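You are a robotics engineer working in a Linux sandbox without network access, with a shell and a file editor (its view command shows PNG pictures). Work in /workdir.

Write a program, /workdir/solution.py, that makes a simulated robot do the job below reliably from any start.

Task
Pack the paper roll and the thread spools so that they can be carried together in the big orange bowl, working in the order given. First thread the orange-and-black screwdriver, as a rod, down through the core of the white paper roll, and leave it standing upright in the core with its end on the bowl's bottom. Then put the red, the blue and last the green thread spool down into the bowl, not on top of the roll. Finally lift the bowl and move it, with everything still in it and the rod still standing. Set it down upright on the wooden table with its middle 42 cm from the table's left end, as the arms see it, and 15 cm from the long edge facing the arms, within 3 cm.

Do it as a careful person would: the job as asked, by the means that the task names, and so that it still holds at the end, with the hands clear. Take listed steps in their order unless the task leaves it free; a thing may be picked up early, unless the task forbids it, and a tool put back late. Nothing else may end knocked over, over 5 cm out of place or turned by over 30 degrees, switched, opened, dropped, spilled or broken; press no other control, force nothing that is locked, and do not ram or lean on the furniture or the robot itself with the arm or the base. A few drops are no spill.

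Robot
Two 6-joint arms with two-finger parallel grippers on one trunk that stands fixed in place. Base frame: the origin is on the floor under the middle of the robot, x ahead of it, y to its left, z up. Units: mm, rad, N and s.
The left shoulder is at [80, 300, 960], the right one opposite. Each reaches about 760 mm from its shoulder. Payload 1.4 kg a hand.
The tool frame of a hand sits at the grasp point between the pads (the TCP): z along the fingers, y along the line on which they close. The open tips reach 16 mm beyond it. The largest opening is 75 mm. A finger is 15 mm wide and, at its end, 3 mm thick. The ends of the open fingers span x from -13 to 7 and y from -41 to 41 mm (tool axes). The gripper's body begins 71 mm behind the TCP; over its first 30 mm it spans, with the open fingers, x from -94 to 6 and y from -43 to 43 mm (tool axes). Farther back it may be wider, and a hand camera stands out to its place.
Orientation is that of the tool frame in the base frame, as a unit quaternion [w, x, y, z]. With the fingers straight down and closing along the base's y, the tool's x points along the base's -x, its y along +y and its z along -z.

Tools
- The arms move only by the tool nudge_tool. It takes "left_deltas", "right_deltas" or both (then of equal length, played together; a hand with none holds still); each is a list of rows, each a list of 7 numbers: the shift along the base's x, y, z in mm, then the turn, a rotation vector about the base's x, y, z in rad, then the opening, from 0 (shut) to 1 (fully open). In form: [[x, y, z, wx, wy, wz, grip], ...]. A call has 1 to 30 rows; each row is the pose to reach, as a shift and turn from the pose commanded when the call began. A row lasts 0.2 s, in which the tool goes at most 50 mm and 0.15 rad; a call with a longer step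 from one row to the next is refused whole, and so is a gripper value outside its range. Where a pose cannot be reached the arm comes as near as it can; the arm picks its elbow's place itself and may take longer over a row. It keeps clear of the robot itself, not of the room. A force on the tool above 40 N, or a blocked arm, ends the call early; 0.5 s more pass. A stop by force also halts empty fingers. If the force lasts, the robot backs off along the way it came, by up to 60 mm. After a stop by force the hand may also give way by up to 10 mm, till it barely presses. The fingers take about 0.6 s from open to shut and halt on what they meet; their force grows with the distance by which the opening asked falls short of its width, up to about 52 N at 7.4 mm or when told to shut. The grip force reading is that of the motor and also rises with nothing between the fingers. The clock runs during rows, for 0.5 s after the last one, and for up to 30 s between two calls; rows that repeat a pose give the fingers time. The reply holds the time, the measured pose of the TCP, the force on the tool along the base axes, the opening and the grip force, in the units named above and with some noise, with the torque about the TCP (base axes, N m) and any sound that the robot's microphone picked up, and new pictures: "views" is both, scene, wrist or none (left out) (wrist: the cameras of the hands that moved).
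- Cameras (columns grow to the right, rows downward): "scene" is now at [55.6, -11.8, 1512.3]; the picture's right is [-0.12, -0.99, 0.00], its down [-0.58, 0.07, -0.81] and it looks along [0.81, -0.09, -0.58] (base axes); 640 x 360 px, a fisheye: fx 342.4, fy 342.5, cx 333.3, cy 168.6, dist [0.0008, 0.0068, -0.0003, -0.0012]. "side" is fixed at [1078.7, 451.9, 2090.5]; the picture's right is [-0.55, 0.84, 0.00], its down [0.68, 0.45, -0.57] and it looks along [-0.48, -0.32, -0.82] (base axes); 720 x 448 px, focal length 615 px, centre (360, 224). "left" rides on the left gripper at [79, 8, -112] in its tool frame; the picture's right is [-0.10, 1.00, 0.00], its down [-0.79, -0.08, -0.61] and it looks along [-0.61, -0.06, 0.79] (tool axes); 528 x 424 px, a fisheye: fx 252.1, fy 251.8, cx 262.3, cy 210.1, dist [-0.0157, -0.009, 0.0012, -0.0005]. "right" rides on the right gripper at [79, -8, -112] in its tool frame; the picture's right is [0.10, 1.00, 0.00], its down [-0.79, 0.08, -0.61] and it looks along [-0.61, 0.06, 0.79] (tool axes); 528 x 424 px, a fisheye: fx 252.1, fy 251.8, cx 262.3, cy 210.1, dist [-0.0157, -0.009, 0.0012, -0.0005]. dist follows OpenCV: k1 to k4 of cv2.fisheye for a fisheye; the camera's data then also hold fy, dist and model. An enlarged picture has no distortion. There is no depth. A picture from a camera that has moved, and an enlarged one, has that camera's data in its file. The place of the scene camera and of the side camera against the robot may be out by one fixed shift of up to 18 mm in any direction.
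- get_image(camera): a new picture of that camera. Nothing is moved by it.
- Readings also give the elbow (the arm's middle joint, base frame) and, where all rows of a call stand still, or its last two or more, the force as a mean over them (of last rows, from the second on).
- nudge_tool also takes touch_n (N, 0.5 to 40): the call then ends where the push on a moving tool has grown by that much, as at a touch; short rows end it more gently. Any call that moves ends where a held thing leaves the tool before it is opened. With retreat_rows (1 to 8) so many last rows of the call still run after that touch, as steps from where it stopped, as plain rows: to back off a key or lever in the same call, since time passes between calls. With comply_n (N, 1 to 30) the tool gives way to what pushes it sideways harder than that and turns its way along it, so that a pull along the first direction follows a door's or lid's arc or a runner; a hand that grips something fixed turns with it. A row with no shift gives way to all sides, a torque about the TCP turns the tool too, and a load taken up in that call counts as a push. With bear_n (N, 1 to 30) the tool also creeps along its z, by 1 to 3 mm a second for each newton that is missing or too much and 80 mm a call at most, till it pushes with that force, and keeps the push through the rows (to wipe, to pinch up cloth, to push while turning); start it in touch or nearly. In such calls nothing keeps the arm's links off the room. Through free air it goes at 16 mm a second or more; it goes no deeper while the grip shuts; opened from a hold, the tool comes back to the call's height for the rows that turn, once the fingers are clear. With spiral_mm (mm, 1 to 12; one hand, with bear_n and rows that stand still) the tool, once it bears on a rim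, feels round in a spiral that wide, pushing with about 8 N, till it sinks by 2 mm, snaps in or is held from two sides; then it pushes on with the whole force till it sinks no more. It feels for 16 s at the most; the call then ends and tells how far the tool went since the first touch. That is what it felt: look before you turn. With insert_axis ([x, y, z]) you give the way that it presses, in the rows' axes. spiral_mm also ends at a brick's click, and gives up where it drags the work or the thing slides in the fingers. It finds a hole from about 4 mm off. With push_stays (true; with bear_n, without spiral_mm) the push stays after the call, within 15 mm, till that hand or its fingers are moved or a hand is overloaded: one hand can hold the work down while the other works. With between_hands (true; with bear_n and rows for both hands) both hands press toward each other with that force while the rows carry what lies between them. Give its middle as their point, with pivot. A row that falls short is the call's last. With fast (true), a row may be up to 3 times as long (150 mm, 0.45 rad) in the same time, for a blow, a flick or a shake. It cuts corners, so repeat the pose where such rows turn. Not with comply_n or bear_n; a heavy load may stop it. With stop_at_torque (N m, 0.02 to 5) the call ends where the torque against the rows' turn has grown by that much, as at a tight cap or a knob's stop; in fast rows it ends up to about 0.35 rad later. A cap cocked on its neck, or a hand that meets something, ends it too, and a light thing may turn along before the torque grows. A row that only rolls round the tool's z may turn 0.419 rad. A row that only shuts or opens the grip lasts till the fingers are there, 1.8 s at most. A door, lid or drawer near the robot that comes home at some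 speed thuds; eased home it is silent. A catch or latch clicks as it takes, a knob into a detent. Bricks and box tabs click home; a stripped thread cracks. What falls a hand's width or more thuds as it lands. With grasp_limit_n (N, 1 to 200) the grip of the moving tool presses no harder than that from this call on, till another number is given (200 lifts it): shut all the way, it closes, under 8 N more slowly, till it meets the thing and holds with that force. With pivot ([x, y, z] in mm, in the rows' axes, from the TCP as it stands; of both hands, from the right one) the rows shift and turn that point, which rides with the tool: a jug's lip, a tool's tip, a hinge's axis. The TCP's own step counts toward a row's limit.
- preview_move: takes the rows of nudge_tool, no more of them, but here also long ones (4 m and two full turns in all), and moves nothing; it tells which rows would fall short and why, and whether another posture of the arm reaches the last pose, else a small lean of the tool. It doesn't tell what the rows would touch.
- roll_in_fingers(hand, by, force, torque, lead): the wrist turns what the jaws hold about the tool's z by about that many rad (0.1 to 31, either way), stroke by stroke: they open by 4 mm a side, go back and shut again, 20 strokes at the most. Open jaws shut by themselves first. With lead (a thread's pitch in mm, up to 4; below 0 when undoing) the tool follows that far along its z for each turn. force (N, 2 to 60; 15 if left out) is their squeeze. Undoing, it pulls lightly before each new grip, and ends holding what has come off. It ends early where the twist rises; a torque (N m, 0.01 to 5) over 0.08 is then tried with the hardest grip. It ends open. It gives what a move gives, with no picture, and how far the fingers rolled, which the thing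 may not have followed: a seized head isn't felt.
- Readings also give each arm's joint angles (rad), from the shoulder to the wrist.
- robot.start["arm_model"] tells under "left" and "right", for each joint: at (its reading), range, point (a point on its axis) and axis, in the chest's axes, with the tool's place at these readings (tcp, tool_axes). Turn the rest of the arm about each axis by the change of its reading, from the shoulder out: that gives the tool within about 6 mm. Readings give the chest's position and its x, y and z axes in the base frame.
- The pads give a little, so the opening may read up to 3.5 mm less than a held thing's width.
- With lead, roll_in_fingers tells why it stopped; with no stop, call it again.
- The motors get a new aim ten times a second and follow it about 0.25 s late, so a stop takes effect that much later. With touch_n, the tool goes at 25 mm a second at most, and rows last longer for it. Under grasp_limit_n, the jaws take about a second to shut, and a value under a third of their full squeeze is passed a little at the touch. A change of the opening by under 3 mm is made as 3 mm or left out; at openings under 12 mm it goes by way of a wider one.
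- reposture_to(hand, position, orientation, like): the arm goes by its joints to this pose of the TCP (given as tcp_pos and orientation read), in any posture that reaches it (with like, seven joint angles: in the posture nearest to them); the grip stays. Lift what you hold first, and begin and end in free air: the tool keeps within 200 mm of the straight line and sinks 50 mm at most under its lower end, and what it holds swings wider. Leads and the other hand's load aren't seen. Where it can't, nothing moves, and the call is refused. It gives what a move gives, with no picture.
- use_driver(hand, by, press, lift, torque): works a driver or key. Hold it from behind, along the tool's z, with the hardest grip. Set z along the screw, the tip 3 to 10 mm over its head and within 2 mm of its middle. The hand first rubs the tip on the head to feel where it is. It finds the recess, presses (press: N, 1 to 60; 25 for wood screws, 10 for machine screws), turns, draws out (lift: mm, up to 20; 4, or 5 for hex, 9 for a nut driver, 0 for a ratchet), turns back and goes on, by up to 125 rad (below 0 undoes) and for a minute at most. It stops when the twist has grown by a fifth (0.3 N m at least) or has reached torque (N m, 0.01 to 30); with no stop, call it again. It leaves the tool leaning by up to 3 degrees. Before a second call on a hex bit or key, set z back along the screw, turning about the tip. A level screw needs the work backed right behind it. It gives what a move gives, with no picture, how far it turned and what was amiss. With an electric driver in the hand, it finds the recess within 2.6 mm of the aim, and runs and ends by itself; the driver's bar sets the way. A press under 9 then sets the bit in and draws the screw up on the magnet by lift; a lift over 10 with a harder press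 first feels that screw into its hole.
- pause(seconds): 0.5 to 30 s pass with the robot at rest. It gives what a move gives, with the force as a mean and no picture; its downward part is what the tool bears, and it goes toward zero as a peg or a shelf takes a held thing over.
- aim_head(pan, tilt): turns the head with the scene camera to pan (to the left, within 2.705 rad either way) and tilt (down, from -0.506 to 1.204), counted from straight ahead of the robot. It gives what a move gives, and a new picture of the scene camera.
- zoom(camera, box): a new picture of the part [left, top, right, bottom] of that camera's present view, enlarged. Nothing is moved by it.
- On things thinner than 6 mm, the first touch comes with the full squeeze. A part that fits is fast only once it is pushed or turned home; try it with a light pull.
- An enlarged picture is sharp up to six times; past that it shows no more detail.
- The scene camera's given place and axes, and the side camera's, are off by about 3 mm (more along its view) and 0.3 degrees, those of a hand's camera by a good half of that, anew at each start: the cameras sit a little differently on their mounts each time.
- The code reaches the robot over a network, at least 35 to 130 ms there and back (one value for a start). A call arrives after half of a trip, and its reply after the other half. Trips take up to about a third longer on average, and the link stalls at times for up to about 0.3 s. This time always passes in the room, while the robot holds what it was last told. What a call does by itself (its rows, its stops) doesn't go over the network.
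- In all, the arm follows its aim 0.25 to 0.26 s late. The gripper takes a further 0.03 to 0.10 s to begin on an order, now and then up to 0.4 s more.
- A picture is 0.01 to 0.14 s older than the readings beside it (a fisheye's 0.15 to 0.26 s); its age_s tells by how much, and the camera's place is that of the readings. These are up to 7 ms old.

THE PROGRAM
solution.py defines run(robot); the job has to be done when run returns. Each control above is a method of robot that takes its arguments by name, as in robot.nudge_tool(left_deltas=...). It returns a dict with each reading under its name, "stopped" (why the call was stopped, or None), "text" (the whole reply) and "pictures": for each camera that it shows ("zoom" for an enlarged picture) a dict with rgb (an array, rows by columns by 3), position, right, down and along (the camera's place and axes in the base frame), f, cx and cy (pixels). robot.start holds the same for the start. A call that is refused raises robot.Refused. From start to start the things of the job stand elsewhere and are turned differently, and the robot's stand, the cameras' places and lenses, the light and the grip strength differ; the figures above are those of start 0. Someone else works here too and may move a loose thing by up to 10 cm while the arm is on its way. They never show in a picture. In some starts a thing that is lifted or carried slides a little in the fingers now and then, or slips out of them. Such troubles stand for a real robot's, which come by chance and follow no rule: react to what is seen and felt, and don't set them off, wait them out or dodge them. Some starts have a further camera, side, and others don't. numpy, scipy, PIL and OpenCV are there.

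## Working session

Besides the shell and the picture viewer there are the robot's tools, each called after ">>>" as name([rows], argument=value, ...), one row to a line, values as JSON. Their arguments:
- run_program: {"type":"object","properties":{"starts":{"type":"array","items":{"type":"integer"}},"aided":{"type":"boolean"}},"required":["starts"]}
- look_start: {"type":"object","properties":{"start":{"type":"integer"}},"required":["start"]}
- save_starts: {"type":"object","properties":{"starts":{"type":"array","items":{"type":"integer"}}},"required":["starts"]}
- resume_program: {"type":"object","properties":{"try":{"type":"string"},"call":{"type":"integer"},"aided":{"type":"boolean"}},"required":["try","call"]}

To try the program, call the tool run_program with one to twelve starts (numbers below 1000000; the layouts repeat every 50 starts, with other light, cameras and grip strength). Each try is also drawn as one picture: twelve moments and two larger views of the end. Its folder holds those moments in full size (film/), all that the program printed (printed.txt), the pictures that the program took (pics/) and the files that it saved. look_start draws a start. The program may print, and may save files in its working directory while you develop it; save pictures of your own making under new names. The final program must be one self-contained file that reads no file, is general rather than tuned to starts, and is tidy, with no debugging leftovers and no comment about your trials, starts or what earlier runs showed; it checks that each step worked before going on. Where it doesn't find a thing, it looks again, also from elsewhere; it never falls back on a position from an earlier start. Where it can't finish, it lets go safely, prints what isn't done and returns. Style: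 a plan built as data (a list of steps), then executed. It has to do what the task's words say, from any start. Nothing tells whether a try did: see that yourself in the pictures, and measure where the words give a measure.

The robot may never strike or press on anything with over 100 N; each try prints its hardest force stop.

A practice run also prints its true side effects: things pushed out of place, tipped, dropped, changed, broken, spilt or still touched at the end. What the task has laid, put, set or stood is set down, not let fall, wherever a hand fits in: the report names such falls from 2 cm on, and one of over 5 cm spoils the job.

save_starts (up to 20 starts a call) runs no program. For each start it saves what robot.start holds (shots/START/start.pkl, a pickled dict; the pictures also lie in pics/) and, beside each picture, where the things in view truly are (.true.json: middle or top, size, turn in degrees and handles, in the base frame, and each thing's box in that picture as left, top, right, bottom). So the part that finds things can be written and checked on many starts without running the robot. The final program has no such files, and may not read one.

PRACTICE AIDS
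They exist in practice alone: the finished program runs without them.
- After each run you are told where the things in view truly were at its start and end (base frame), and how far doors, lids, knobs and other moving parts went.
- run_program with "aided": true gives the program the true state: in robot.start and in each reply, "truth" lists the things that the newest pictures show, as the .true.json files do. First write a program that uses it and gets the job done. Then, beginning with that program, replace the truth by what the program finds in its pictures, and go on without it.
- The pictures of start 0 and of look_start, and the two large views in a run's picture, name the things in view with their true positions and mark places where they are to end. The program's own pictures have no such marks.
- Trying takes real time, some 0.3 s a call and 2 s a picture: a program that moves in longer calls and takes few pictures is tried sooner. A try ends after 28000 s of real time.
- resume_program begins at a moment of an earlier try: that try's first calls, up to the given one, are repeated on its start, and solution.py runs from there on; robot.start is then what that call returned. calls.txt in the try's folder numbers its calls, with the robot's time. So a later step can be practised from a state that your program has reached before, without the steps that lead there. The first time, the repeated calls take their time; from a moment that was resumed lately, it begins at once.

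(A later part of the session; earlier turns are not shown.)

```bash
cd /workdir && dev/build.sh && cat src/a_base.py src/c_arm.py
```

```text
2104 solution.py
"""Pack the roll and the spools in the bowl, then carry the bowl to its place.

Everything is measured in the frame of the scene camera. Each arm is tied to
that frame by pictures from its own camera, since its readings are off by some
degrees. Lengths are in mm and angles in rad.
"""
import copy
import itertools
from dataclasses import dataclass, replace
from functools import partial

import cv2
import numpy as np
from scipy import linalg, ndimage
from scipy.sparse.csgraph import dijkstra
from scipy.spatial.transform import Rotation

# ---------------------------------------------------------------- the job

PLAN = [
    {"do": "survey", "with": {}, "says": "find the table and the bowl"},
    {"do": "thread_rod", "with": {}, "says": "stand the screwdriver in the roll's core"},
    {"do": "pack_spool", "with": {"colour": "red"}, "says": "put the red spool into the bowl"},
    {"do": "pack_spool", "with": {"colour": "blue"}, "says": "put the blue spool into the bowl"},
    {"do": "pack_spool", "with": {"colour": "green"}, "says": "put the green spool into the bowl"},
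    {"do": "carry_bowl", "with": {"from_left_end": 420.0, "from_front_edge": 150.0},
     "says": "carry the bowl to its place"},
]
ATTEMPTS = 10


class Trouble(Exception):
    """A step did not go as it should."""


# ---------------------------------------------------------------- geometry

X, Y, UP = np.eye(3)


def norm(v):
    return np.linalg.norm(v, axis=-1)


def unit(v):
    v = np.asarray(v, float)
    return v / np.maximum(norm(v), 1e-9)[..., None]


def flat(v):
    return np.asarray(v, float) * (1, 1, 0)


def times(amount, vector):
    return np.asarray(amount, float)[..., None] * vector


def heading(angle):
    return times(np.cos(angle), X) + times(np.sin(angle), Y)


def bearing(v):
    return np.arctan2(v[..., 1], v[..., 0])


def ramp(value, low, high):
    return np.clip((value - low) / (high - low), 0, 1)


def turn(axis, angle=1.0):
    """Rotation matrix (or a stack of them) about an axis, or of a rotation vector."""
    vector = times(angle, axis)
    return Rotation.from_rotvec(vector.reshape(-1, 3)).as_matrix().reshape(vector.shape + (3,))


def transposed(matrix):
    return np.swapaxes(matrix, -1, -2)


def apply(matrix, v):
    return (matrix @ np.asarray(v, float)[..., None])[..., 0]


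def axes_along(z, x=(0.83, 0.47, 0.31)):
    """A frame with its z along z and its x as near to x as that allows."""
    z = unit(z)
    y = unit(np.cross(z, x))
    return np.stack(np.broadcast_arrays(np.cross(y, z), y, z), -1)


def combinations(*ranges):
    """One array for each range, together running through all their combinations."""
    return np.array(list(itertools.product(*ranges)), float).T


def all_round(count):
    return np.arange(count) * 2 * np.pi / count


class Pose:
    """A frame or a stack of frames; a @ b is b, given within a, as seen from outside a."""

    def __init__(self, position, axes=np.eye(3)):
        stack = np.broadcast_shapes(np.shape(position)[:-1], np.shape(axes)[:-2])
        self.position = np.broadcast_to(np.asarray(position, float), stack + (3,))
        self.axes = np.broadcast_to(axes, stack + (3, 3))

    def __matmul__(self, other):
        return Pose(self.position + apply(self.axes, other.position), self.axes @ other.axes)

    def __add__(self, shift):
        return Pose(self.position + shift, self.axes)

    def __getitem__(self, index):
        return Pose(self.position[index], self.axes[index])

    @property
    def inverse(self):
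        return Pose(-apply(transposed(self.axes), self.position), transposed(self.axes))

    @property
    def axis(self):
        return self.axes[..., 2]

    @property
    def lean(self):
        return np.arccos(np.minimum(abs(self.axis[..., 2]), 1))

    def at(self, distance):
        return self.position + times(distance, self.axis)

    def carry(self, points):
        return self.position[..., None, :] + points @ transposed(self.axes)

    def local(self, points):
        return (points - self.position) @ self.axes

    def nudged(self, change):
        """Shifted and turned by six numbers along the outer axes."""
        return Pose(self.position + change[..., :3], turn(change[..., 3:]) @ self.axes)

    def change_to(self, other):
        turned = Rotation.from_matrix(other.axes @ transposed(self.axes)).as_rotvec()
        return np.concatenate([other.position - self.position, turned], -1)


def solid(profile, count=48):
    """Points on a body of revolution about z, given as (height, radius) rows."""
    ring = heading(all_round(count))
    return np.concatenate([radius * ring + height * UP for height, radius in profile])


class Shape:
    """The room that a body of revolution takes, from the corners of its half section."""
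    PIXEL, BORDER = 0.5, 80.0

    def __init__(self, section):
        section = np.asarray(section, float)
        self.origin = np.array([section[:, 0].min() - self.BORDER, 0])
        corners = np.rint((section - self.origin) / self.PIXEL).astype(np.int32)
        mask = np.zeros(corners.max(0) + int(self.BORDER / self.PIXEL), np.uint8)
        inside = cv2.fillPoly(mask, [corners[:, ::-1].copy()], 1) > 0
        self.field = self.PIXEL * (ndimage.distance_transform_edt(~inside)
                                   - ndimage.distance_transform_edt(inside))
        self.skin = solid(section[section[:, 1] > 0], 8)

    def distance(self, points):
        section = np.stack([points[..., 2], norm(points[..., :2])], -1)
        wanted = (section - self.origin) / self.PIXEL + 0.5
        within = np.clip(wanted, 0, np.array(self.field.shape) - 1)
        rows, columns = np.moveaxis(within.astype(int), -1, 0)
        return self.field[rows, columns] + self.PIXEL * norm(wanted - within)


# ---------------------------------------------------------------- the things

TABLE_ABOUT = 900.0     # where the search for the table's top begins
TABLE_THICK = 40.0

# The bowl and the roll as (height, radius); heights count from the bowl's foot.
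BOWL_OUTSIDE = np.array([
    (0, 51.5), (5, 64.5), (12, 72), (17, 78), (22, 83.5), (28, 88.7), (35, 93.4), (42, 96.1),
    (50, 98.1), (70, 101.8), (96, 107.2), (98, 110), (100, 110), (101, 109)])
BOWL_INSIDE = np.array([
    (101, 105), (96, 103.2), (70, 97.8), (50, 94), (42, 91.8), (35, 88.5), (28, 83),
    (20, 75), (12, 65), (7, 52)])
BOWL_FLOOR, RIM_HEIGHT = 7.0, 101.0
ROLL_TOP, ROLL_RADIUS, CORE_RADIUS = 105.0, 53.0, 19.5
CORE_DEPTH = ROLL_TOP - BOWL_FLOOR

# The screwdriver as (distance toward its butt, radius), from where the fingers take it.
ROD_TIP, ROD_END = -153.0, 51.0
ROD_BIT = np.array([(ROD_TIP, 1.0), (-149, 2.5), (-138, 2.5)])
ROD_SHAFT = np.array([(distance, 2.5) for distance in np.linspace(-138, -52, 7)])
ROD_KNOB = np.array([(-52, 7), (-50, 11.5), (-45, 13.3), (-35, 12.4), (-26, 13.2)])
ROD_GRIP = np.array([(-26, 13.4), (-13, 15.6), (5, 16.6), (20, 16.6), (34, 16.5)])
ROD_BUTT = np.array([(40, 16.6), (45, 15), (49, 10), (ROD_END, 4)])
ROD_REST = 15.5         # height of the handle's middle when it lies on the table
ROD_DROOP = 0.05        # it then slopes down to its tip

SPOOL_HALF, SPOOL_BODY_HALF = 22.0, 18.0
SPOOL_RADIUS, SPOOL_BODY_RADIUS = 15.0, 12.6
# Where a spool's middle comes to rest between the roll and the bowl's wall.
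GAP_RADIUS, GAP_STANDING, GAP_LYING = 68.0, 52.0, 38.0
# The threads' log(red / green) and log(blue / green), less those of the table.
THREADS = {"red": (0.70, 0.10), "blue": (-0.25, 0.52), "green": (-0.40, -0.02)}

SPOOL = Shape([(-SPOOL_HALF, 0), (-SPOOL_HALF, SPOOL_RADIUS), (0, SPOOL_RADIUS),
               (SPOOL_HALF, SPOOL_RADIUS), (SPOOL_HALF, 0)])
SHAPES = {
    "bowl": Shape([(0, 0), *BOWL_OUTSIDE, *BOWL_INSIDE, (BOWL_FLOOR, 0)]),
    "roll": Shape([(BOWL_FLOOR, CORE_RADIUS), (BOWL_FLOOR, ROLL_RADIUS),
                   (ROLL_TOP, ROLL_RADIUS), (ROLL_TOP, CORE_RADIUS)]),
    "screwdriver": Shape([(ROD_TIP, 0), *ROD_BIT, *ROD_SHAFT, *ROD_KNOB, *ROD_GRIP, *ROD_BUTT,
                          (ROD_END, 0)]),
    **dict.fromkeys(THREADS, SPOOL),
}


# ---------------------------------------------------------------- the arms

# The six joints used here are: azimuth, shoulder, elbow, pitch, yaw and roll.
JOINT_LOW = np.array([-1.6, -1.4, 0.50, -1.536, -1.536, -1.92])
JOINT_HIGH = np.array([1.6, 2.0, 2.9, 1.536, 1.536, 1.92])
SHOULDER_ALONE = np.eye(6)[1]
SHOULDER_OUT, UPPER_ARM, WRIST_LINK = 20.0, 264.0, 74.0
FOREARM = np.array([245.0, 0.0, 60.0])
TOOL_OFFSET = np.array([44.0, 0.0, 166.3])
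DOWNWARD = np.diag([-1.0, 1.0, -1.0])
CAMERA_AT = np.array([79.0, 0.0, -112.0])
CLEAR_SIGHT = np.array([-0.25, 0.0, 0.97])    # from the camera, past the fingers
FULL_OPENING = 75.0
PAD = np.array([-4.0, 0.0, 3.0])              # the middle of the fingers' ends

# A finger as (z, lowest x, thickness) in the tool's frame; its other side is at x = 6.
FINGER = np.array([(-68, -96, 30), (-52, -96, 28), (-45, -72, 24), (-33, -55, 18), (-23, -45, 13),
                   (-13, -34, 9), (0, -22, 6), (8, -14, 4.5), (16, -6, 3)])
FINGER_SKIN = np.array([
    (x, y, z) for z in np.r_[16:-30:-5, -36:-69:-8]
    for low, thick in [[np.interp(z, FINGER[:, 0], FINGER[:, k]) for k in (1, 2)]]
    for x in np.linspace(low, 6, 2 + int(-low / 22)) for y in (0, thick)])
# The rest of the hand as spheres (x, y, z, radius), and the whole of it roughly.
HAND = np.array(
    [(x, y, -79, 10) for x in np.linspace(-82, -4, 5) for y in np.linspace(-40, 40, 5)]
    + [(-44, 0, z, 30) for z in (-112, -130, -148)] + [(-81, 0, -95, 15), (-44, 0, -166, 40)]
    + [(x, 0, -113, 8) for x in range(-10, 70, 13)] + [(79, 0, -113, 25)], float)
ROUGH_HAND = np.array([(-8, 0, -15, 45), (-44, 0, -75, 68), (-44, 0, -150, 45),
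                       (30, 0, -113, 25), (79, 0, -113, 25)], float)

# What may be wrong with an arm's readings: lasting errors of its joints, errors of its
# joints that go with the posture, its base's place, and its camera's seat.
LASTING, PASSING, BASE, SEAT = slice(0, 6), slice(6, 12), slice(12, 15), slice(15, 21)
ERROR_SPREAD = np.r_[np.radians([1.5, 1.5, 1.5, 3, 3, 4.5]), np.radians([0.3, 0.3, 0.3, 0.5, 0.5, 0.5]),
                     [9, 9, 7], [1.2, 1.2, 1.5], np.radians([0.2, 0.2, 0.2])]

# Friction holds a joint until its aim leads it by about this much.
SLACK = np.radians([0.18, 0.42, 0.26, 0.26, 0.25, 0.28])


def forward(base, joints):
    """The tool's pose, and spheres round the forearm and the wrist."""
    azimuth, shoulder, elbow, pitch, yaw, roll = np.moveaxis(joints, -1, 0)
    plane = turn(UP, azimuth)
    elbow_at = base + apply(plane, SHOULDER_OUT * X + apply(turn(Y, shoulder), UPPER_ARM * UP))
    pitch_at = elbow_at + apply(plane @ turn(Y, shoulder + elbow - np.pi / 2), FOREARM)
    link = plane @ turn(Y, shoulder + elbow + pitch - np.pi)
    wrist_at = pitch_at - WRIST_LINK * link[..., 2]
    axes = link @ turn(X, yaw) @ turn(UP, roll) @ DOWNWARD
    centres = [elbow_at + share * (pitch_at - elbow_at) for share in (0, 0.25, 0.5, 0.75, 1)]
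    centres = np.stack(centres + [wrist_at + 50 * link[..., 0]], -2)
    return Pose(wrist_at + apply(axes, TOOL_OFFSET), axes), centres


def inverse(base, pose):
    """The joints for a pose of the tool; beyond reach the elbow comes out straight."""
    wrist = pose.position - apply(pose.axes, TOOL_OFFSET) - base
    azimuth = bearing(wrist)
    rest = turn(UP, -azimuth) @ pose.axes @ DOWNWARD
    yaw = np.arcsin(np.clip(-rest[..., 1, 2], -1, 1))
    tilt = np.arctan2(rest[..., 0, 2], rest[..., 2, 2])
    roll = np.arctan2(rest[..., 1, 0], rest[..., 1, 1])
    out = norm(wrist[..., :2]) + WRIST_LINK * np.sin(tilt) - SHOULDER_OUT
    up = wrist[..., 2] + WRIST_LINK * np.cos(tilt)
    lower = norm(FOREARM)
    bend = np.arccos(np.clip((out ** 2 + up ** 2 - UPPER_ARM ** 2 - lower ** 2)
                             / (2 * UPPER_ARM * lower), -1, 1))
    shoulder = np.arctan2(out, up) - np.arctan2(lower * np.sin(bend), UPPER_ARM + lower * np.cos(bend))
    elbow = bend + np.arctan2(FOREARM[2], FOREARM[0])
    return np.stack([azimuth, shoulder, elbow, tilt + np.pi - shoulder - elbow, yaw, roll], -1)


def leeway(joints):
    """How far the joints are from their limits."""
    return np.minimum(joints - JOINT_LOW, JOINT_HIGH - joints).min(-1)


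def hand_axes(direction, tilt, side=0.0):
    """The fingers tilted from the vertical toward a direction, and then sideways."""
    return turn(UP, direction) @ turn(X, side) @ turn(Y, -tilt) @ DOWNWARD


def way_out(pose):
    """The most upward way that runs along the fingers' faces."""
    across = pose.axes[..., 1]
    return unit(UP - times(across[..., 2], across))


def hand_spheres(opening):
    finger = FINGER_SKIN + 0.5 * opening * Y
    skin = np.concatenate([finger, finger * (1, -1, 1)])
    return np.r_[np.c_[skin, np.zeros(len(skin))], HAND]


class Arm:
    """One arm: its readings, what is known of their errors, and what it holds."""

    def __init__(self, name, start):
        self.name = name
        self.side = 1 if name == "left" else -1
        self.base = np.array([60.0, 300.0 * self.side, 960.0])
        self.parking = np.array([0.9 * self.side, 0, 1.5, 1.3, 0, 0])
        self.read(start)
        self.lens = View(start["pictures"][name])
        self.seat = self.read_pose.inverse @ self.lens.camera
        self.forget_errors()
        self.command = self.read_pose
        self.lead = np.zeros(6)
        self.opening = FULL_OPENING
        self.load = None        # the name of the thing in the fingers
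        self.hold = None        # its pose in the tool's frame
        self.grasp = None       # the tool's pose when it took it

    def forget_errors(self):
        self.error, self.covariance = np.zeros(21), np.diag(ERROR_SPREAD ** 2)
        self.sighted_at = self.joints

    def read(self, reply):
        if f"{self.name}_tcp_pos" in reply:
            w, x, y, z = reply[f"{self.name}_orientation"]
            axes = Rotation.from_quat([x, y, z, w]).as_matrix()
            self.read_pose = Pose(reply[f"{self.name}_tcp_pos"], axes)
            self.joints = inverse(self.base, self.read_pose)
            self.width = reply[f"{self.name}_grip_width"]

    @property
    def pose(self):
        return self.model(self.joints)[0]

    @property
    def lag(self):
        """How far the tool is held up above where it was sent."""
        return self.read_pose.position[2] - self.command.position[2]

    @property
    def holds(self):
        """Whether the fingers are still kept apart by the load."""
        return self.width > 1.2

    def model(self, joints, error=None):
        error = self.error if error is None else error
        return forward(self.base + error[BASE], joints + error[LASTING] + error[PASSING])

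    def joints_for(self, pose):
        return inverse(self.base + self.error[BASE], pose) - self.error[LASTING] - self.error[PASSING]

    def looks_off(self, way, joints):
        """A cost for how far from a direction the hand's camera looks: 4 at a right angle."""
        return 4 - 4 * self.model(joints)[0].axes @ CLEAR_SIGHT @ unit(way)

    def spheres(self, joints, hand):
        """Centres and radii of the arm's spheres, with those given for the hand."""
        pose, links = self.model(joints)
        return (np.concatenate([pose.carry(hand[:, :3]), links], -2),
                np.r_[hand[:, 3], np.full(links.shape[-2], 45.0)])

    def parts(self):
        """The arm as convex clouds of points."""
        centres, radii = self.spheres(self.joints, hand_spheres(self.width))
        balls = centres[:, None] + times(radii[:, None] + 2, unit(combinations(*[(-1, 0, 1)] * 3).T))
        fingers = 2 * len(FINGER_SKIN)
        return [*balls[:fingers].reshape(2, -1, 3), *balls[fingers:]]

    def aims(self, rows):
        """The poses to ask for, row by row, so that friction and load leave the arm at these joints."""
        before, leads = self.lead, []
        for step in np.diff(rows, axis=0, prepend=[self.joints]):
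            self.lead = np.clip(self.lead + 3 * step, -SLACK, SLACK)
            leads.append(self.lead - before)
        return forward(self.base, rows + leads)[0].nudged(self.read_pose.change_to(self.command))

    def true_view(self, view):
        """A picture of this arm's camera, just taken, as from where that camera truly is."""
        seat = self.read_pose.inverse @ view.camera
        return view.taken_from(self.pose @ seat.nudged(self.error[SEAT]))

    def sight(self, view, thing, edges, covariance, reach, least):
        """Learn from a picture of a thing where the arm and the thing are; None if it isn't there."""
        seat = self.pose.inverse @ view.camera

        def model(x):
            camera = self.model(self.joints, x)[0] @ seat.nudged(x[SEAT] - self.error[SEAT])
            return view.taken_from(camera), thing.nudged(x[21:])

        kept = np.ones(21)
        kept[PASSING] = np.exp(-norm(self.joints - self.sighted_at))
        prior = self.covariance * np.outer(kept, kept) + np.diag((1 - kept ** 2) * ERROR_SPREAD ** 2)
        x, posterior, support = fit_edges(model, edges, np.r_[kept * self.error, np.zeros(6)],
                                          linalg.block_diag(prior, covariance), reach)
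        if support < least:
            return None
        self.error, self.covariance, self.sighted_at = x[:21], posterior[:21, :21], self.joints
        return thing.nudged(x[21:])
```

```bash
cd /workdir && cat src/d_scene.py
```

```text
# ---------------------------------------------------------------- where the arms can go

ROOMY = 22.0            # clearance kept on free moves
HOVER = 60.0            # and over the table, where things may have been moved
LOW_HOVER = 35.0        # the screwdriver is carried lower, so that it stays on the table should it slip
TABLE_MARGIN = 20.0     # the table counts as this much larger
PACKED_DOUBT = 4.0      # and so does a spool down in the bowl
CLUTTER_HEIGHT = 220.0  # other things may stand behind those of the job, up to this height


def between(start, stop, count):
    return start + times(np.linspace(0, 1, count), stop - start)


def hover(arm):
    return LOW_HOVER if arm.load == "screwdriver" else HOVER


class Scene:
    """What is known of the table, the things and the arms."""

    def __init__(self, arms):
        self.arms = arms
        self.table = None
        self.bowl = None
        self.loose = {}         # poses of things on the table
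        self.packed = {"roll": Pose(np.zeros(3))}   # and of those in the bowl, within its frame
        self.clutter_from = 0.0
        self.tried = []         # grasps that came to nothing
        self.random = np.random.default_rng(0)

    @property
    def things(self):
        return {"bowl": self.bowl, **self.loose,
                **{name: self.bowl @ pose for name, pose in self.packed.items()}}

    @property
    def bowl_edges(self):
        return filled_bowl_edges(self.packed["roll"].position)

    def push_back_clutter(self):
        farthest = max(pose.carry(SHAPES[name].skin)[:, 0].max() for name, pose in self.things.items())
        self.clutter_from = max(self.clutter_from, farthest + 35)

    def distance(self, points, ignore=(), floor=0.0):
        """How far points are from the things, from what may stand behind them and from the table."""
        height = points[..., 2] - self.table.height
        gaps = [np.maximum(self.clutter_from - points[..., 0], height - CLUTTER_HEIGHT)]
        if "table" not in ignore:
            gaps.append(np.maximum(height - floor, -self.table.inset(points) - TABLE_MARGIN))
        for name, pose in self.things.items():
            if name not in ignore:
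                doubt = PACKED_DOUBT if name in THREADS and name in self.packed else 0.0
                gaps.append(SHAPES[name].distance(pose.local(points)) - doubt)
        return np.min(gaps, 0)

    def clearance(self, arm, joints, opening=None, ignore=(), laden=False, floor=0.0):
        """The least gap round the arm at each of these joints; laden counts in what it holds."""
        hand = hand_spheres(arm.opening if opening is None else opening)
        if laden and arm.load:
            skin = arm.hold.carry(SHAPES[arm.load].skin)
            hand = np.r_[hand, np.c_[skin, np.zeros(len(skin))]]
        centres, radii = arm.spheres(joints, hand)
        gaps = self.distance(centres, ignore, floor)
        for other in self.arms:
            if other is not arm and other.name not in ignore:
                for centre, radius in zip(*other.spheres(other.joints, ROUGH_HAND)):
                    gaps = np.minimum(gaps, norm(centres - centre) - radius - 15)
        return (gaps - radii).min(-1)

    def ease(self, arm, poses, least_gap, ample_gap, **how):
        """A cost for each pose: none with room and reach to spare, infinite where they lack."""
        joints = arm.joints_for(poses)
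        spare = leeway(joints)
        gaps = np.full(spare.shape, -np.inf)
        reached = np.flatnonzero(spare > 0.04)
        for chunk in np.array_split(reached, len(reached) // 500 + 1):
            if len(chunk):
                gaps.flat[chunk] = self.clearance(arm, joints.reshape(-1, 6)[chunk], **how)
        cost = (1 - ramp(spare, 0.04, 0.25)) ** 2 + 2 * (1 - ramp(gaps, least_gap, ample_gap)) ** 2
        return np.where(gaps > least_gap, cost, np.inf)

    def route(self, arm, goal):
        """Joints to pass on a short way to the goal that keeps clear, with the load over the table."""
        def room(joints):
            gaps = self.clearance(arm, joints, laden=True, floor=hover(arm) - ROOMY - 3)
            if arm.load:
                gaps = np.minimum(gaps, self.table.inset((arm.model(joints)[0] @ arm.hold).position))
            return gaps

        ends = np.array([arm.joints, goal])
        end_poses, end_room = arm.model(ends)[0], room(ends)

        def free(joints):
            away = norm(arm.model(joints)[0].position[:, None] - end_poses.position)
            return room(joints) > np.minimum(ROOMY, (end_room - 2 + 0.1 * away).min(1))

        for scatter in (0.0, 0.2, 0.35, 0.6, 0.25, 0.35, 0.45):
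            nodes = ends
            if scatter:
                raised = end_poses + combinations((0, -50, -120), (0,), (30, 70, 130, 200)).T[:, None]
                tries = np.r_[arm.joints_for(raised).reshape(-1, 6),
                              between(*ends, 250) + self.random.normal(0, scatter, (250, 6))]
                arched = between(*ends, 7)[1:-1] - times([[0.02], [0.04], [0.06], [0.09]], SHOULDER_ALONE)
                tries = np.r_[tries[leeway(tries) > 0.08], arched[leeway(arched) > 0]]
                nodes = np.r_[ends, tries[free(tries)]]
            corners = arm.spheres(nodes, ROUGH_HAND)[0]
            lengths = (norm(corners[:, None] - corners).max(-1) + 80 * norm(nodes[:, None] - nodes))
            costs, checked = lengths + 30, set()
            for _ in range(300):
                before = dijkstra(costs, indices=1, return_predecessors=True)[1]
                if before[0] < 0:
                    break
                chain = [0]
                while chain[-1] != 1:
                    chain.append(before[chain[-1]])
                for a, b in set(zip(chain, chain[1:])) - checked:
                    if not free(between(nodes[a], nodes[b], int(lengths[a, b] / 15) + 3)).all():
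                        costs[a, b] = costs[b, a] = np.inf
                        break
                    checked.add((a, b))
                else:
                    return nodes[chain]
        raise Trouble(f"the {arm.name} arm has no clear way")

    def viewpoints(self, arm, target, distances, gap):
        """Joints at which the hand's camera looks at the target from one of these distances."""
        direction, tilt, roll, distance = combinations(
            np.linspace(-0.9, 0.9, 7), np.linspace(0.1, 1.3, 7), np.linspace(-1.6, 1.6, 9), distances)
        axes = hand_axes(bearing(target - arm.base) + direction, tilt) @ turn(UP, roll)
        poses = Pose(target - apply(axes, times(distance, CLEAR_SIGHT) + CAMERA_AT), axes)
        joints = arm.joints_for(poses)
        good = np.isfinite(self.ease(arm, poses, gap, gap + 1, laden=True))
        return joints[good & (leeway(joints) > 0.15) & (poses.position[:, 0] > 300)]


# ---------------------------------------------------------------- how to take and put things

ROD_PAD = np.array([-4.0, 0.0, 0.0])    # the screwdriver is held as deep as the table allows
SPOOL_PAD = np.array([-1.5, 0.0, 6.0])  # a spool held so near the fingers' ends goes deepest
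GRASP_TILTS = np.arange(-0.7, 1.1, 0.1)
# Ways to take the screwdriver, the best first: where along it, with what opening, and
# by how much the fingers turn it as they shut.
ROD_TAKINGS = [(0, 56, 0), (0, 45, 0), (-38, 42, 0), (-80, 24, 0), (-120, 24, 0),
               (0, 72, 0.5), (0, 72, -0.5)]
RIM_OPENING = 36.0
SPOOL_HOVER = 150.0     # height of a spool's middle before it goes down into the bowl
GAP_MIDDLE = 79.0       # between the roll and the bowl's rim
RELEASE_PLAY = 8.0      # how far the fingers open to let a spool go
SMALL_SHORTFALL = 19.0  # so far it may then slide down the bowl's wall
THREADING_DEPTHS = np.array([-35.0, -12.0, 12.0, 45.0, 75.0, CORE_DEPTH - 6, CORE_DEPTH + 5])


def cheapest(costs, lack="there is no way to do it"):
    if not np.isfinite(costs).any():
        raise Trouble(lack)
    return np.unravel_index(np.argmin(costs), np.shape(costs))


def backed_off(arm, poses, shift, pivot=np.zeros(3)):
    """The poses shifted, with the fingers tipped outward as far as the arm's reach then asks for."""
    moved = (poses + shift) @ Pose(pivot)
    across = unit(np.cross(moved.position - arm.base, UP))
    least = np.clip(arm.joints_for(poses)[..., 2] - 1e-3, JOINT_LOW[2] + 0.02, JOINT_LOW[2] + 0.12)
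    tipped = np.zeros(moved.position.shape[:-1])
    for _ in range(14):
        result = Pose(moved.position, turn(across, tipped) @ moved.axes) @ Pose(-pivot)
        straight = arm.joints_for(result)[..., 2] < least
        if not straight.any():
            break
        tipped = tipped + 0.03 * straight
    return result


def way_down(arm, pose, gaps):
    """Stages on the way to a pose, along the fingers' faces."""
    return backed_off(arm, pose, times(gaps, way_out(pose)))


@dataclass
class Taking:
    arm: Arm
    pose: Pose
    opening: float
    laying: Pose = None     # where the tool is to lay the thing down again, for a better hold


def grasps(scene, arm, name, poses, opening):
    """The poses, held back from the table as far as need be, and a cost for taking a thing so."""
    hand = hand_spheres(opening)
    lowest = poses.position[..., 2] + (poses.axes[..., 2, :] @ hand[:, :3].T - hand[:, 3]).min(-1)
    held_back = np.maximum(scene.table.height - lowest, 0)
    poses = poses + times(held_back, way_out(poses))
    costs = (held_back / 6) ** 2 + abs(poses.axes[..., 2, 1])
    for tried in scene.tried:
        unlike = norm(poses.position - tried.position) / 20 + norm(norm(poses.axes - tried.axes)) / 0.3
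        costs += 1.5 * np.exp(-unlike ** 2)
    camera = poses.position + apply(poses.axes, CAMERA_AT)
    costs[(held_back > 9) | (camera[..., 2] < scene.table.height + 33)] = np.inf
    open_to = np.isfinite(costs)
    costs[open_to] += scene.ease(arm, poses[open_to], 3, 18, opening=opening, ignore=("table", name))
    for gap in (HOVER, HOVER / 2):
        open_to = np.isfinite(costs)
        above = way_down(arm, poses[open_to], gap)
        costs[open_to] += np.where(leeway(arm.joints_for(above)) > 0.04, 0, np.inf)
    return poses, costs


def poses_round(target, pad, direction, slope, ways, sides):
    """The tool with its pad at a target (or at each of many), by (way round, tilt, side).

    The angles count from a line through the target that has that direction and slope.
    """
    line = Pose(target, turn(UP, direction) @ turn(Y, -slope))
    line = Pose(line.position[..., None, None, None, :], line.axes[..., None, None, None, :, :])
    axes = hand_axes(np.reshape(ways, (-1, 1, 1)), GRASP_TILTS[:, None], sides)
    return line @ Pose(-apply(axes, pad), axes)


def poses_on_rod(rod, station, sides):
    slope = np.arctan2(rod.axis[..., 2], norm(rod.axis[..., :2]))
    return poses_round(rod.at(station), ROD_PAD, bearing(rod.axis), slope, all_round(2), sides)


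def spool_grasp(scene, arm, colour, spool):
    """How an arm can take a spool, near its top and by its ends if it lies, or None."""
    placing_tilt = np.interp(norm(scene.bowl.position - arm.base), (560, 660), (0.6, 0.8))
    if spool.lean < 0.5:
        ways, sides = bearing(spool.position - arm.base) + np.linspace(-1.5, 1.5, 21), np.zeros(1)
        choices = [(19, ways, 56.0), (19, ways, 42.0)]
    else:
        ways, sides = bearing(spool.axis) + all_round(2), np.linspace(-0.4, 0.4, 9)
        choices = [(11, ways + np.pi / 2, 64.0), (2, ways, 56.0), (2, ways, 42.0)]
    for above, ways, opening in choices:
        poses = poses_round(spool.position + above * UP, SPOOL_PAD, 0.0, 0.0, ways, sides)
        poses, costs = grasps(scene, arm, colour, poses, opening)
        costs += abs(GRASP_TILTS - placing_tilt)[:, None]
        if np.isfinite(costs).any():
            return Taking(arm, poses[cheapest(costs)], opening)
    return None


def shortfall(scene, taking, spool):
    """How far above its rest in the bowl a spool that is taken so would have to be let go."""
    hold = pinched(taking.pose.inverse @ spool)
    try:
        way = spool_placing(scene, taking.arm, hold, 2 * abs(hold.carry(SPOOL.skin)[:, 1]).max())
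    except Trouble:
        return np.inf
    return (scene.bowl.inverse @ way[-1] @ hold).position[2] - GAP_STANDING


def handing_on(scene, taking, colour):
    """The taking that puts a spool down for the other arm, with that arm's shortfall."""
    arm, spool = taking.arm, scene.loose[colour]
    other, = (each for each in scene.arms if each is not arm)
    inset, aside = combinations(np.arange(60.0, 200.0, 20), np.arange(-240.0, 241.0, 20))
    places = scene.table.spot(inset, aside) + (spool.position[2] - scene.table.height) * UP
    turned = bearing(places - arm.base) - bearing(taking.pose.axis)
    moves = Pose(places, turn(UP, turned)) @ Pose(-spool.position)
    costs = scene.ease(arm, moves @ taking.pose, 10, 25, opening=taking.opening, ignore=("table", colour))
    costs += np.where(scene.distance(places, ("table", colour)) > 65, 0, np.inf)
    costs += np.maximum(norm(places - arm.base), norm(places - other.base)) / 100 - ramp(inset, 60, 120)
    move = moves[costs.argmin()]
    onward = np.isfinite(costs.min()) and spool_grasp(scene, other, colour, move @ spool)
    return (replace(taking, laying=move @ taking.pose),
            shortfall(scene, onward, move @ spool) if onward else np.inf)


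def spool_taking(scene, colour):
    """How to take a spool: to pack it, or else to hand it on to an arm that gets it lower in the bowl."""
    spool, options = scene.loose[colour], []
    for arm in sorted(scene.arms, key=lambda a: norm(a.base - spool.position) - 200 * a.side):
        taking = spool_grasp(scene, arm, colour, spool)
        if taking:
            options.append((taking, shortfall(scene, taking, spool)))
            if options[-1][1] < SMALL_SHORTFALL:
                return taking
    if len(options) == 1:
        options.append(handing_on(scene, options[0][0], colour))
    costs = [short + 5 * bool(taking.laying) for taking, short in options]
    best, = cheapest(costs, f"the {colour} spool can't be packed from where it is")
    return options[best][0]


def threading_poses(scene, hold, direction, lean, depth):
    """The tool's pose that has the screwdriver's tip so deep in the core."""
    level = axes_along(hold.axis, UP).T
    axes = turn(UP, direction) @ turn(Y, lean) @ level
    mouth = scene.things["roll"].at(ROLL_TOP)
    return Pose(mouth + times(-ROD_TIP - depth, axes @ hold.axis) - axes @ hold.position, axes)


def threading(scene, arm, hold):
    """The best way of the hand down to the core's bottom, as (direction, leans), and its cost."""
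    direction, first, last = combinations(
        bearing(scene.bowl.position - arm.base) + np.linspace(-0.9, 0.9, 13),
        np.linspace(-0.3, 0.06, 7), (-0.12, -0.06, 0.0, 0.06))
    leans = first[:, None] + times(last - first, ramp(THREADING_DEPTHS, -35, CORE_DEPTH))
    poses = threading_poses(scene, hold, direction[:, None], leans, THREADING_DEPTHS)
    spare = leeway(arm.joints_for(poses)).min(1)
    costs = np.where(spare > 0.04, (1 - ramp(spare, 0.04, 0.25)) ** 2, np.inf)
    costs += 2 * abs(first) + 3 * (0.06 - last)
    costs += scene.ease(arm, poses[:, -1], 8, 25, opening=FULL_OPENING)
    best = costs.argmin()
    return (direction[best], leans[best]), costs[best]


def room_round_rod(scene, rod):
    return scene.distance(rod.carry(SHAPES["screwdriver"].skin), ("table", "screwdriver")).min(-1)


def laying_places(scene, arm):
    """Free places for the screwdriver, in which it lies about crosswise to the arm."""
    inset, aside, direction = combinations(
        np.arange(40.0, 170.0, 25), np.arange(-210.0, 220.0, 35),
        np.add.outer((-np.pi / 2, np.pi / 2), (-0.4, 0, 0.4)).ravel())
    places = scene.table.spot(inset, arm.base[1] + aside)
    laid = lying_rod(places, bearing(places - arm.base) + direction, scene.table.height)
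    return laid[(room_round_rod(scene, laid) > 30) & (scene.table.inset(laid.at(ROD_TIP)) > 5)]


def rod_grasps(scene, arm, rod, sides, station=0, opening=56):
    return grasps(scene, arm, "screwdriver", poses_on_rod(rod, station, sides), opening)


def rod_taking(scene):
    """How to take the screwdriver: to thread it, or else to lay it down so that this can be done."""
    lying, all_sides, few_sides = scene.loose["screwdriver"], all_round(62), np.linspace(-0.3, 0.3, 7)
    for arm in sorted(scene.arms, key=lambda a: norm(a.base - lying.position)):
        onward = np.full((2, len(GRASP_TILTS), 1), np.inf)
        holds = poses_on_rod(lying, 0, 0).inverse @ lying
        for tilt in np.flatnonzero(GRASP_TILTS < 0):
            onward[0, tilt] = threading(scene, arm, holds[0, tilt, 0])[1]
        poses, costs = rod_grasps(scene, arm, lying, all_sides)
        if (costs + onward).min() < 2.0:
            return Taking(arm, poses[cheapest(costs + onward)], 56)

        laid = laying_places(scene, arm)
        again = (rod_grasps(scene, arm, laid, few_sides)[1] + onward).min((1, 2, 3))
        again += norm(laid.position - lying.position) / 300
        again += 1.5 * (1 - ramp(scene.table.inset(laid.position), 40, 120))
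        usable = np.isfinite(again) | (np.arange(len(again)) == 0)
        laid, again = laid[usable], again[usable]
        for station, opening, skew in ROD_TAKINGS:
            rod = Pose(lying.position, turn(UP, skew) @ lying.axes)
            if skew and room_round_rod(scene, rod) < 3:
                continue
            poses, costs = rod_grasps(scene, arm, rod, all_sides, station, opening)
            costs[~pinches_freely(rod, station)] = np.inf
            laid_poses, laid_costs = rod_grasps(scene, arm, laid, few_sides, station, opening)
            total = again[:, None, None] + 0.5 * (laid_costs.min(-1) + costs.min(-1))
            if not station and (costs + onward).min() < total.min() + 1.0:
                return Taking(arm, poses[cheapest(costs + onward)], opening)
            if np.isfinite(total).any():
                place, way, tilt = cheapest(total)
                return Taking(arm, poses[way, tilt, costs[way, tilt].argmin()], opening,
                              laid_poses[place, way, tilt, laid_costs[place, way, tilt].argmin()])
    raise Trouble("the screwdriver can't be taken where it lies")


def pinches_freely(rod, station):
    """By (way round, tilt): whether the fingers shut on that part, and not on a thicker one."""
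    shape = SHAPES["screwdriver"]
    hand = hand_spheres(-2 * shape.distance(station * UP))
    points = rod.local(poses_on_rod(rod, station, 0.0).carry(hand[:, :3]))
    return (shape.distance(points) - hand[:, 3]).min((-1, -2)) > -3.5


def pinched(hold):
    """A thing's pose in the tool's frame once the fingers have centred it and lined it up."""
    by_its_ends = abs(hold.axis[1]) > 0.8
    return Pose(hold.position * (1, 0, 1), axes_along(hold.axis * (Y if by_its_ends else X + UP)))


def way_into_gap(scene, arm, hold, placing):
    """Stages from above down to a placing, which keep to the gap's middle as long as they can."""
    placing = Pose(placing.position[..., None, :], placing.axes[..., None, :, :])
    spool = (placing @ hold).position - scene.bowl.position
    rises = (SPOOL_HOVER - spool[..., 2]) * (1, 0.7, 0.45, 0.25, 0.1, 0, 0)
    outward = np.minimum(GAP_MIDDLE - norm(spool[..., :2]), 0.3 * rises)
    return backed_off(arm, placing, times(rises, UP) + times(outward, unit(flat(spool))), hold.position)


def spool_placing(scene, arm, hold, width):
    """The stages of the hand's way that gets its spool lowest in the gap round the roll.

    The spots nearest to the arm are filled first, so that no spool has to go between two others.
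    """
    aside, slant, tilt, radius = combinations(
        np.linspace(-1.7, 1.7, 35), (-0.4, -0.2, 0.0, 0.2, 0.4), np.arange(0.45, 1.05, 0.04),
        (69.5, 71.0, 73.0, 76.0))
    around = bearing(arm.base - scene.bowl.position) + aside
    axes = hand_axes(around + np.pi + slant, tilt)
    poses = Pose(scene.bowl.position + times(radius, heading(around)) - apply(axes, hold.position), axes)
    skin, hand = hold.carry(SPOOL.skin), hand_spheres(width + RELEASE_PLAY + 1.5)
    heights, hand_gaps = np.full((2, len(aside)), np.inf)
    sinking = np.flatnonzero(leeway(arm.joints_for(poses + 65 * UP)) > 0.04)
    for height in np.arange(96, GAP_STANDING - 16, -2):
        lowered = poses[sinking] + height * UP
        gaps = (scene.distance(lowered.carry(hand[:, :3])) - hand[:, 3]).min(-1)
        fits = (gaps > 2) & (scene.distance(lowered.carry(skin)).min(-1) > 1)
        sinking = sinking[fits]
        heights[sinking], hand_gaps[sinking] = height, gaps[fits]
    costs = heights - 0.5 * np.minimum(hand_gaps, 5) + 5 * abs(aside)
    costs += 0.04 * norm(flat(poses.position - arm.pose.position))
    best = np.argsort(costs)[:min(400, np.isfinite(costs).sum())]
    ways, costs = way_into_gap(scene, arm, hold, poses[best] + times(heights[best], UP)), costs[best]
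    costs += 3 * scene.ease(arm, ways[:, :3], 3, 7, opening=width + 1.5).max(1)
    costs += 3 * scene.ease(arm, ways[:, 3:], 0.5, 1, opening=width + 1.5).max(1)
    return ways[cheapest(costs, "the hand finds no room in the bowl")]


def rim_grasps(scene, shift):
    """For both hands, poses on opposite sides of the rim that they can also reach after the shift."""
    around, tilt = np.meshgrid(np.pi / 2 + np.linspace(-0.9, 0.9, 19), np.arange(0.2, 1.3, 0.05),
                               indexing="ij")
    options = []
    for arm in scene.arms:
        side = around if arm.side > 0 else around - np.pi
        axes = hand_axes(around - np.pi / 2, tilt, -0.14 * arm.side)
        depth = np.interp(tilt, (0.8, 1.25), (17, 7))
        middle = PAD - times(depth / np.cos(tilt - 0.39), unit((0.38, 0, 0.92)))
        poses = Pose(106 * heading(side) + RIM_HEIGHT * UP - apply(axes, middle), axes)
        start = scene.bowl @ poses
        costs = scene.ease(arm, start, 2, 9, opening=RIM_OPENING, ignore=("left", "right"))
        for moved in (way_down(arm, start, HOVER), start + 35 * UP,
                      start + shift, start + shift + 35 * UP):
            spare = leeway(arm.joints_for(moved))
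            costs += np.where(spare > 0.04, (1 - ramp(spare, 0.04, 0.25)) ** 2, np.inf)
        options.append((poses, costs + 0.5 * tilt))
    best, = cheapest(sum(costs.min(1) for _, costs in options), "the hands can't reach the bowl's rim")
    return [poses[best, costs[best].argmin()] for poses, costs in options]
```

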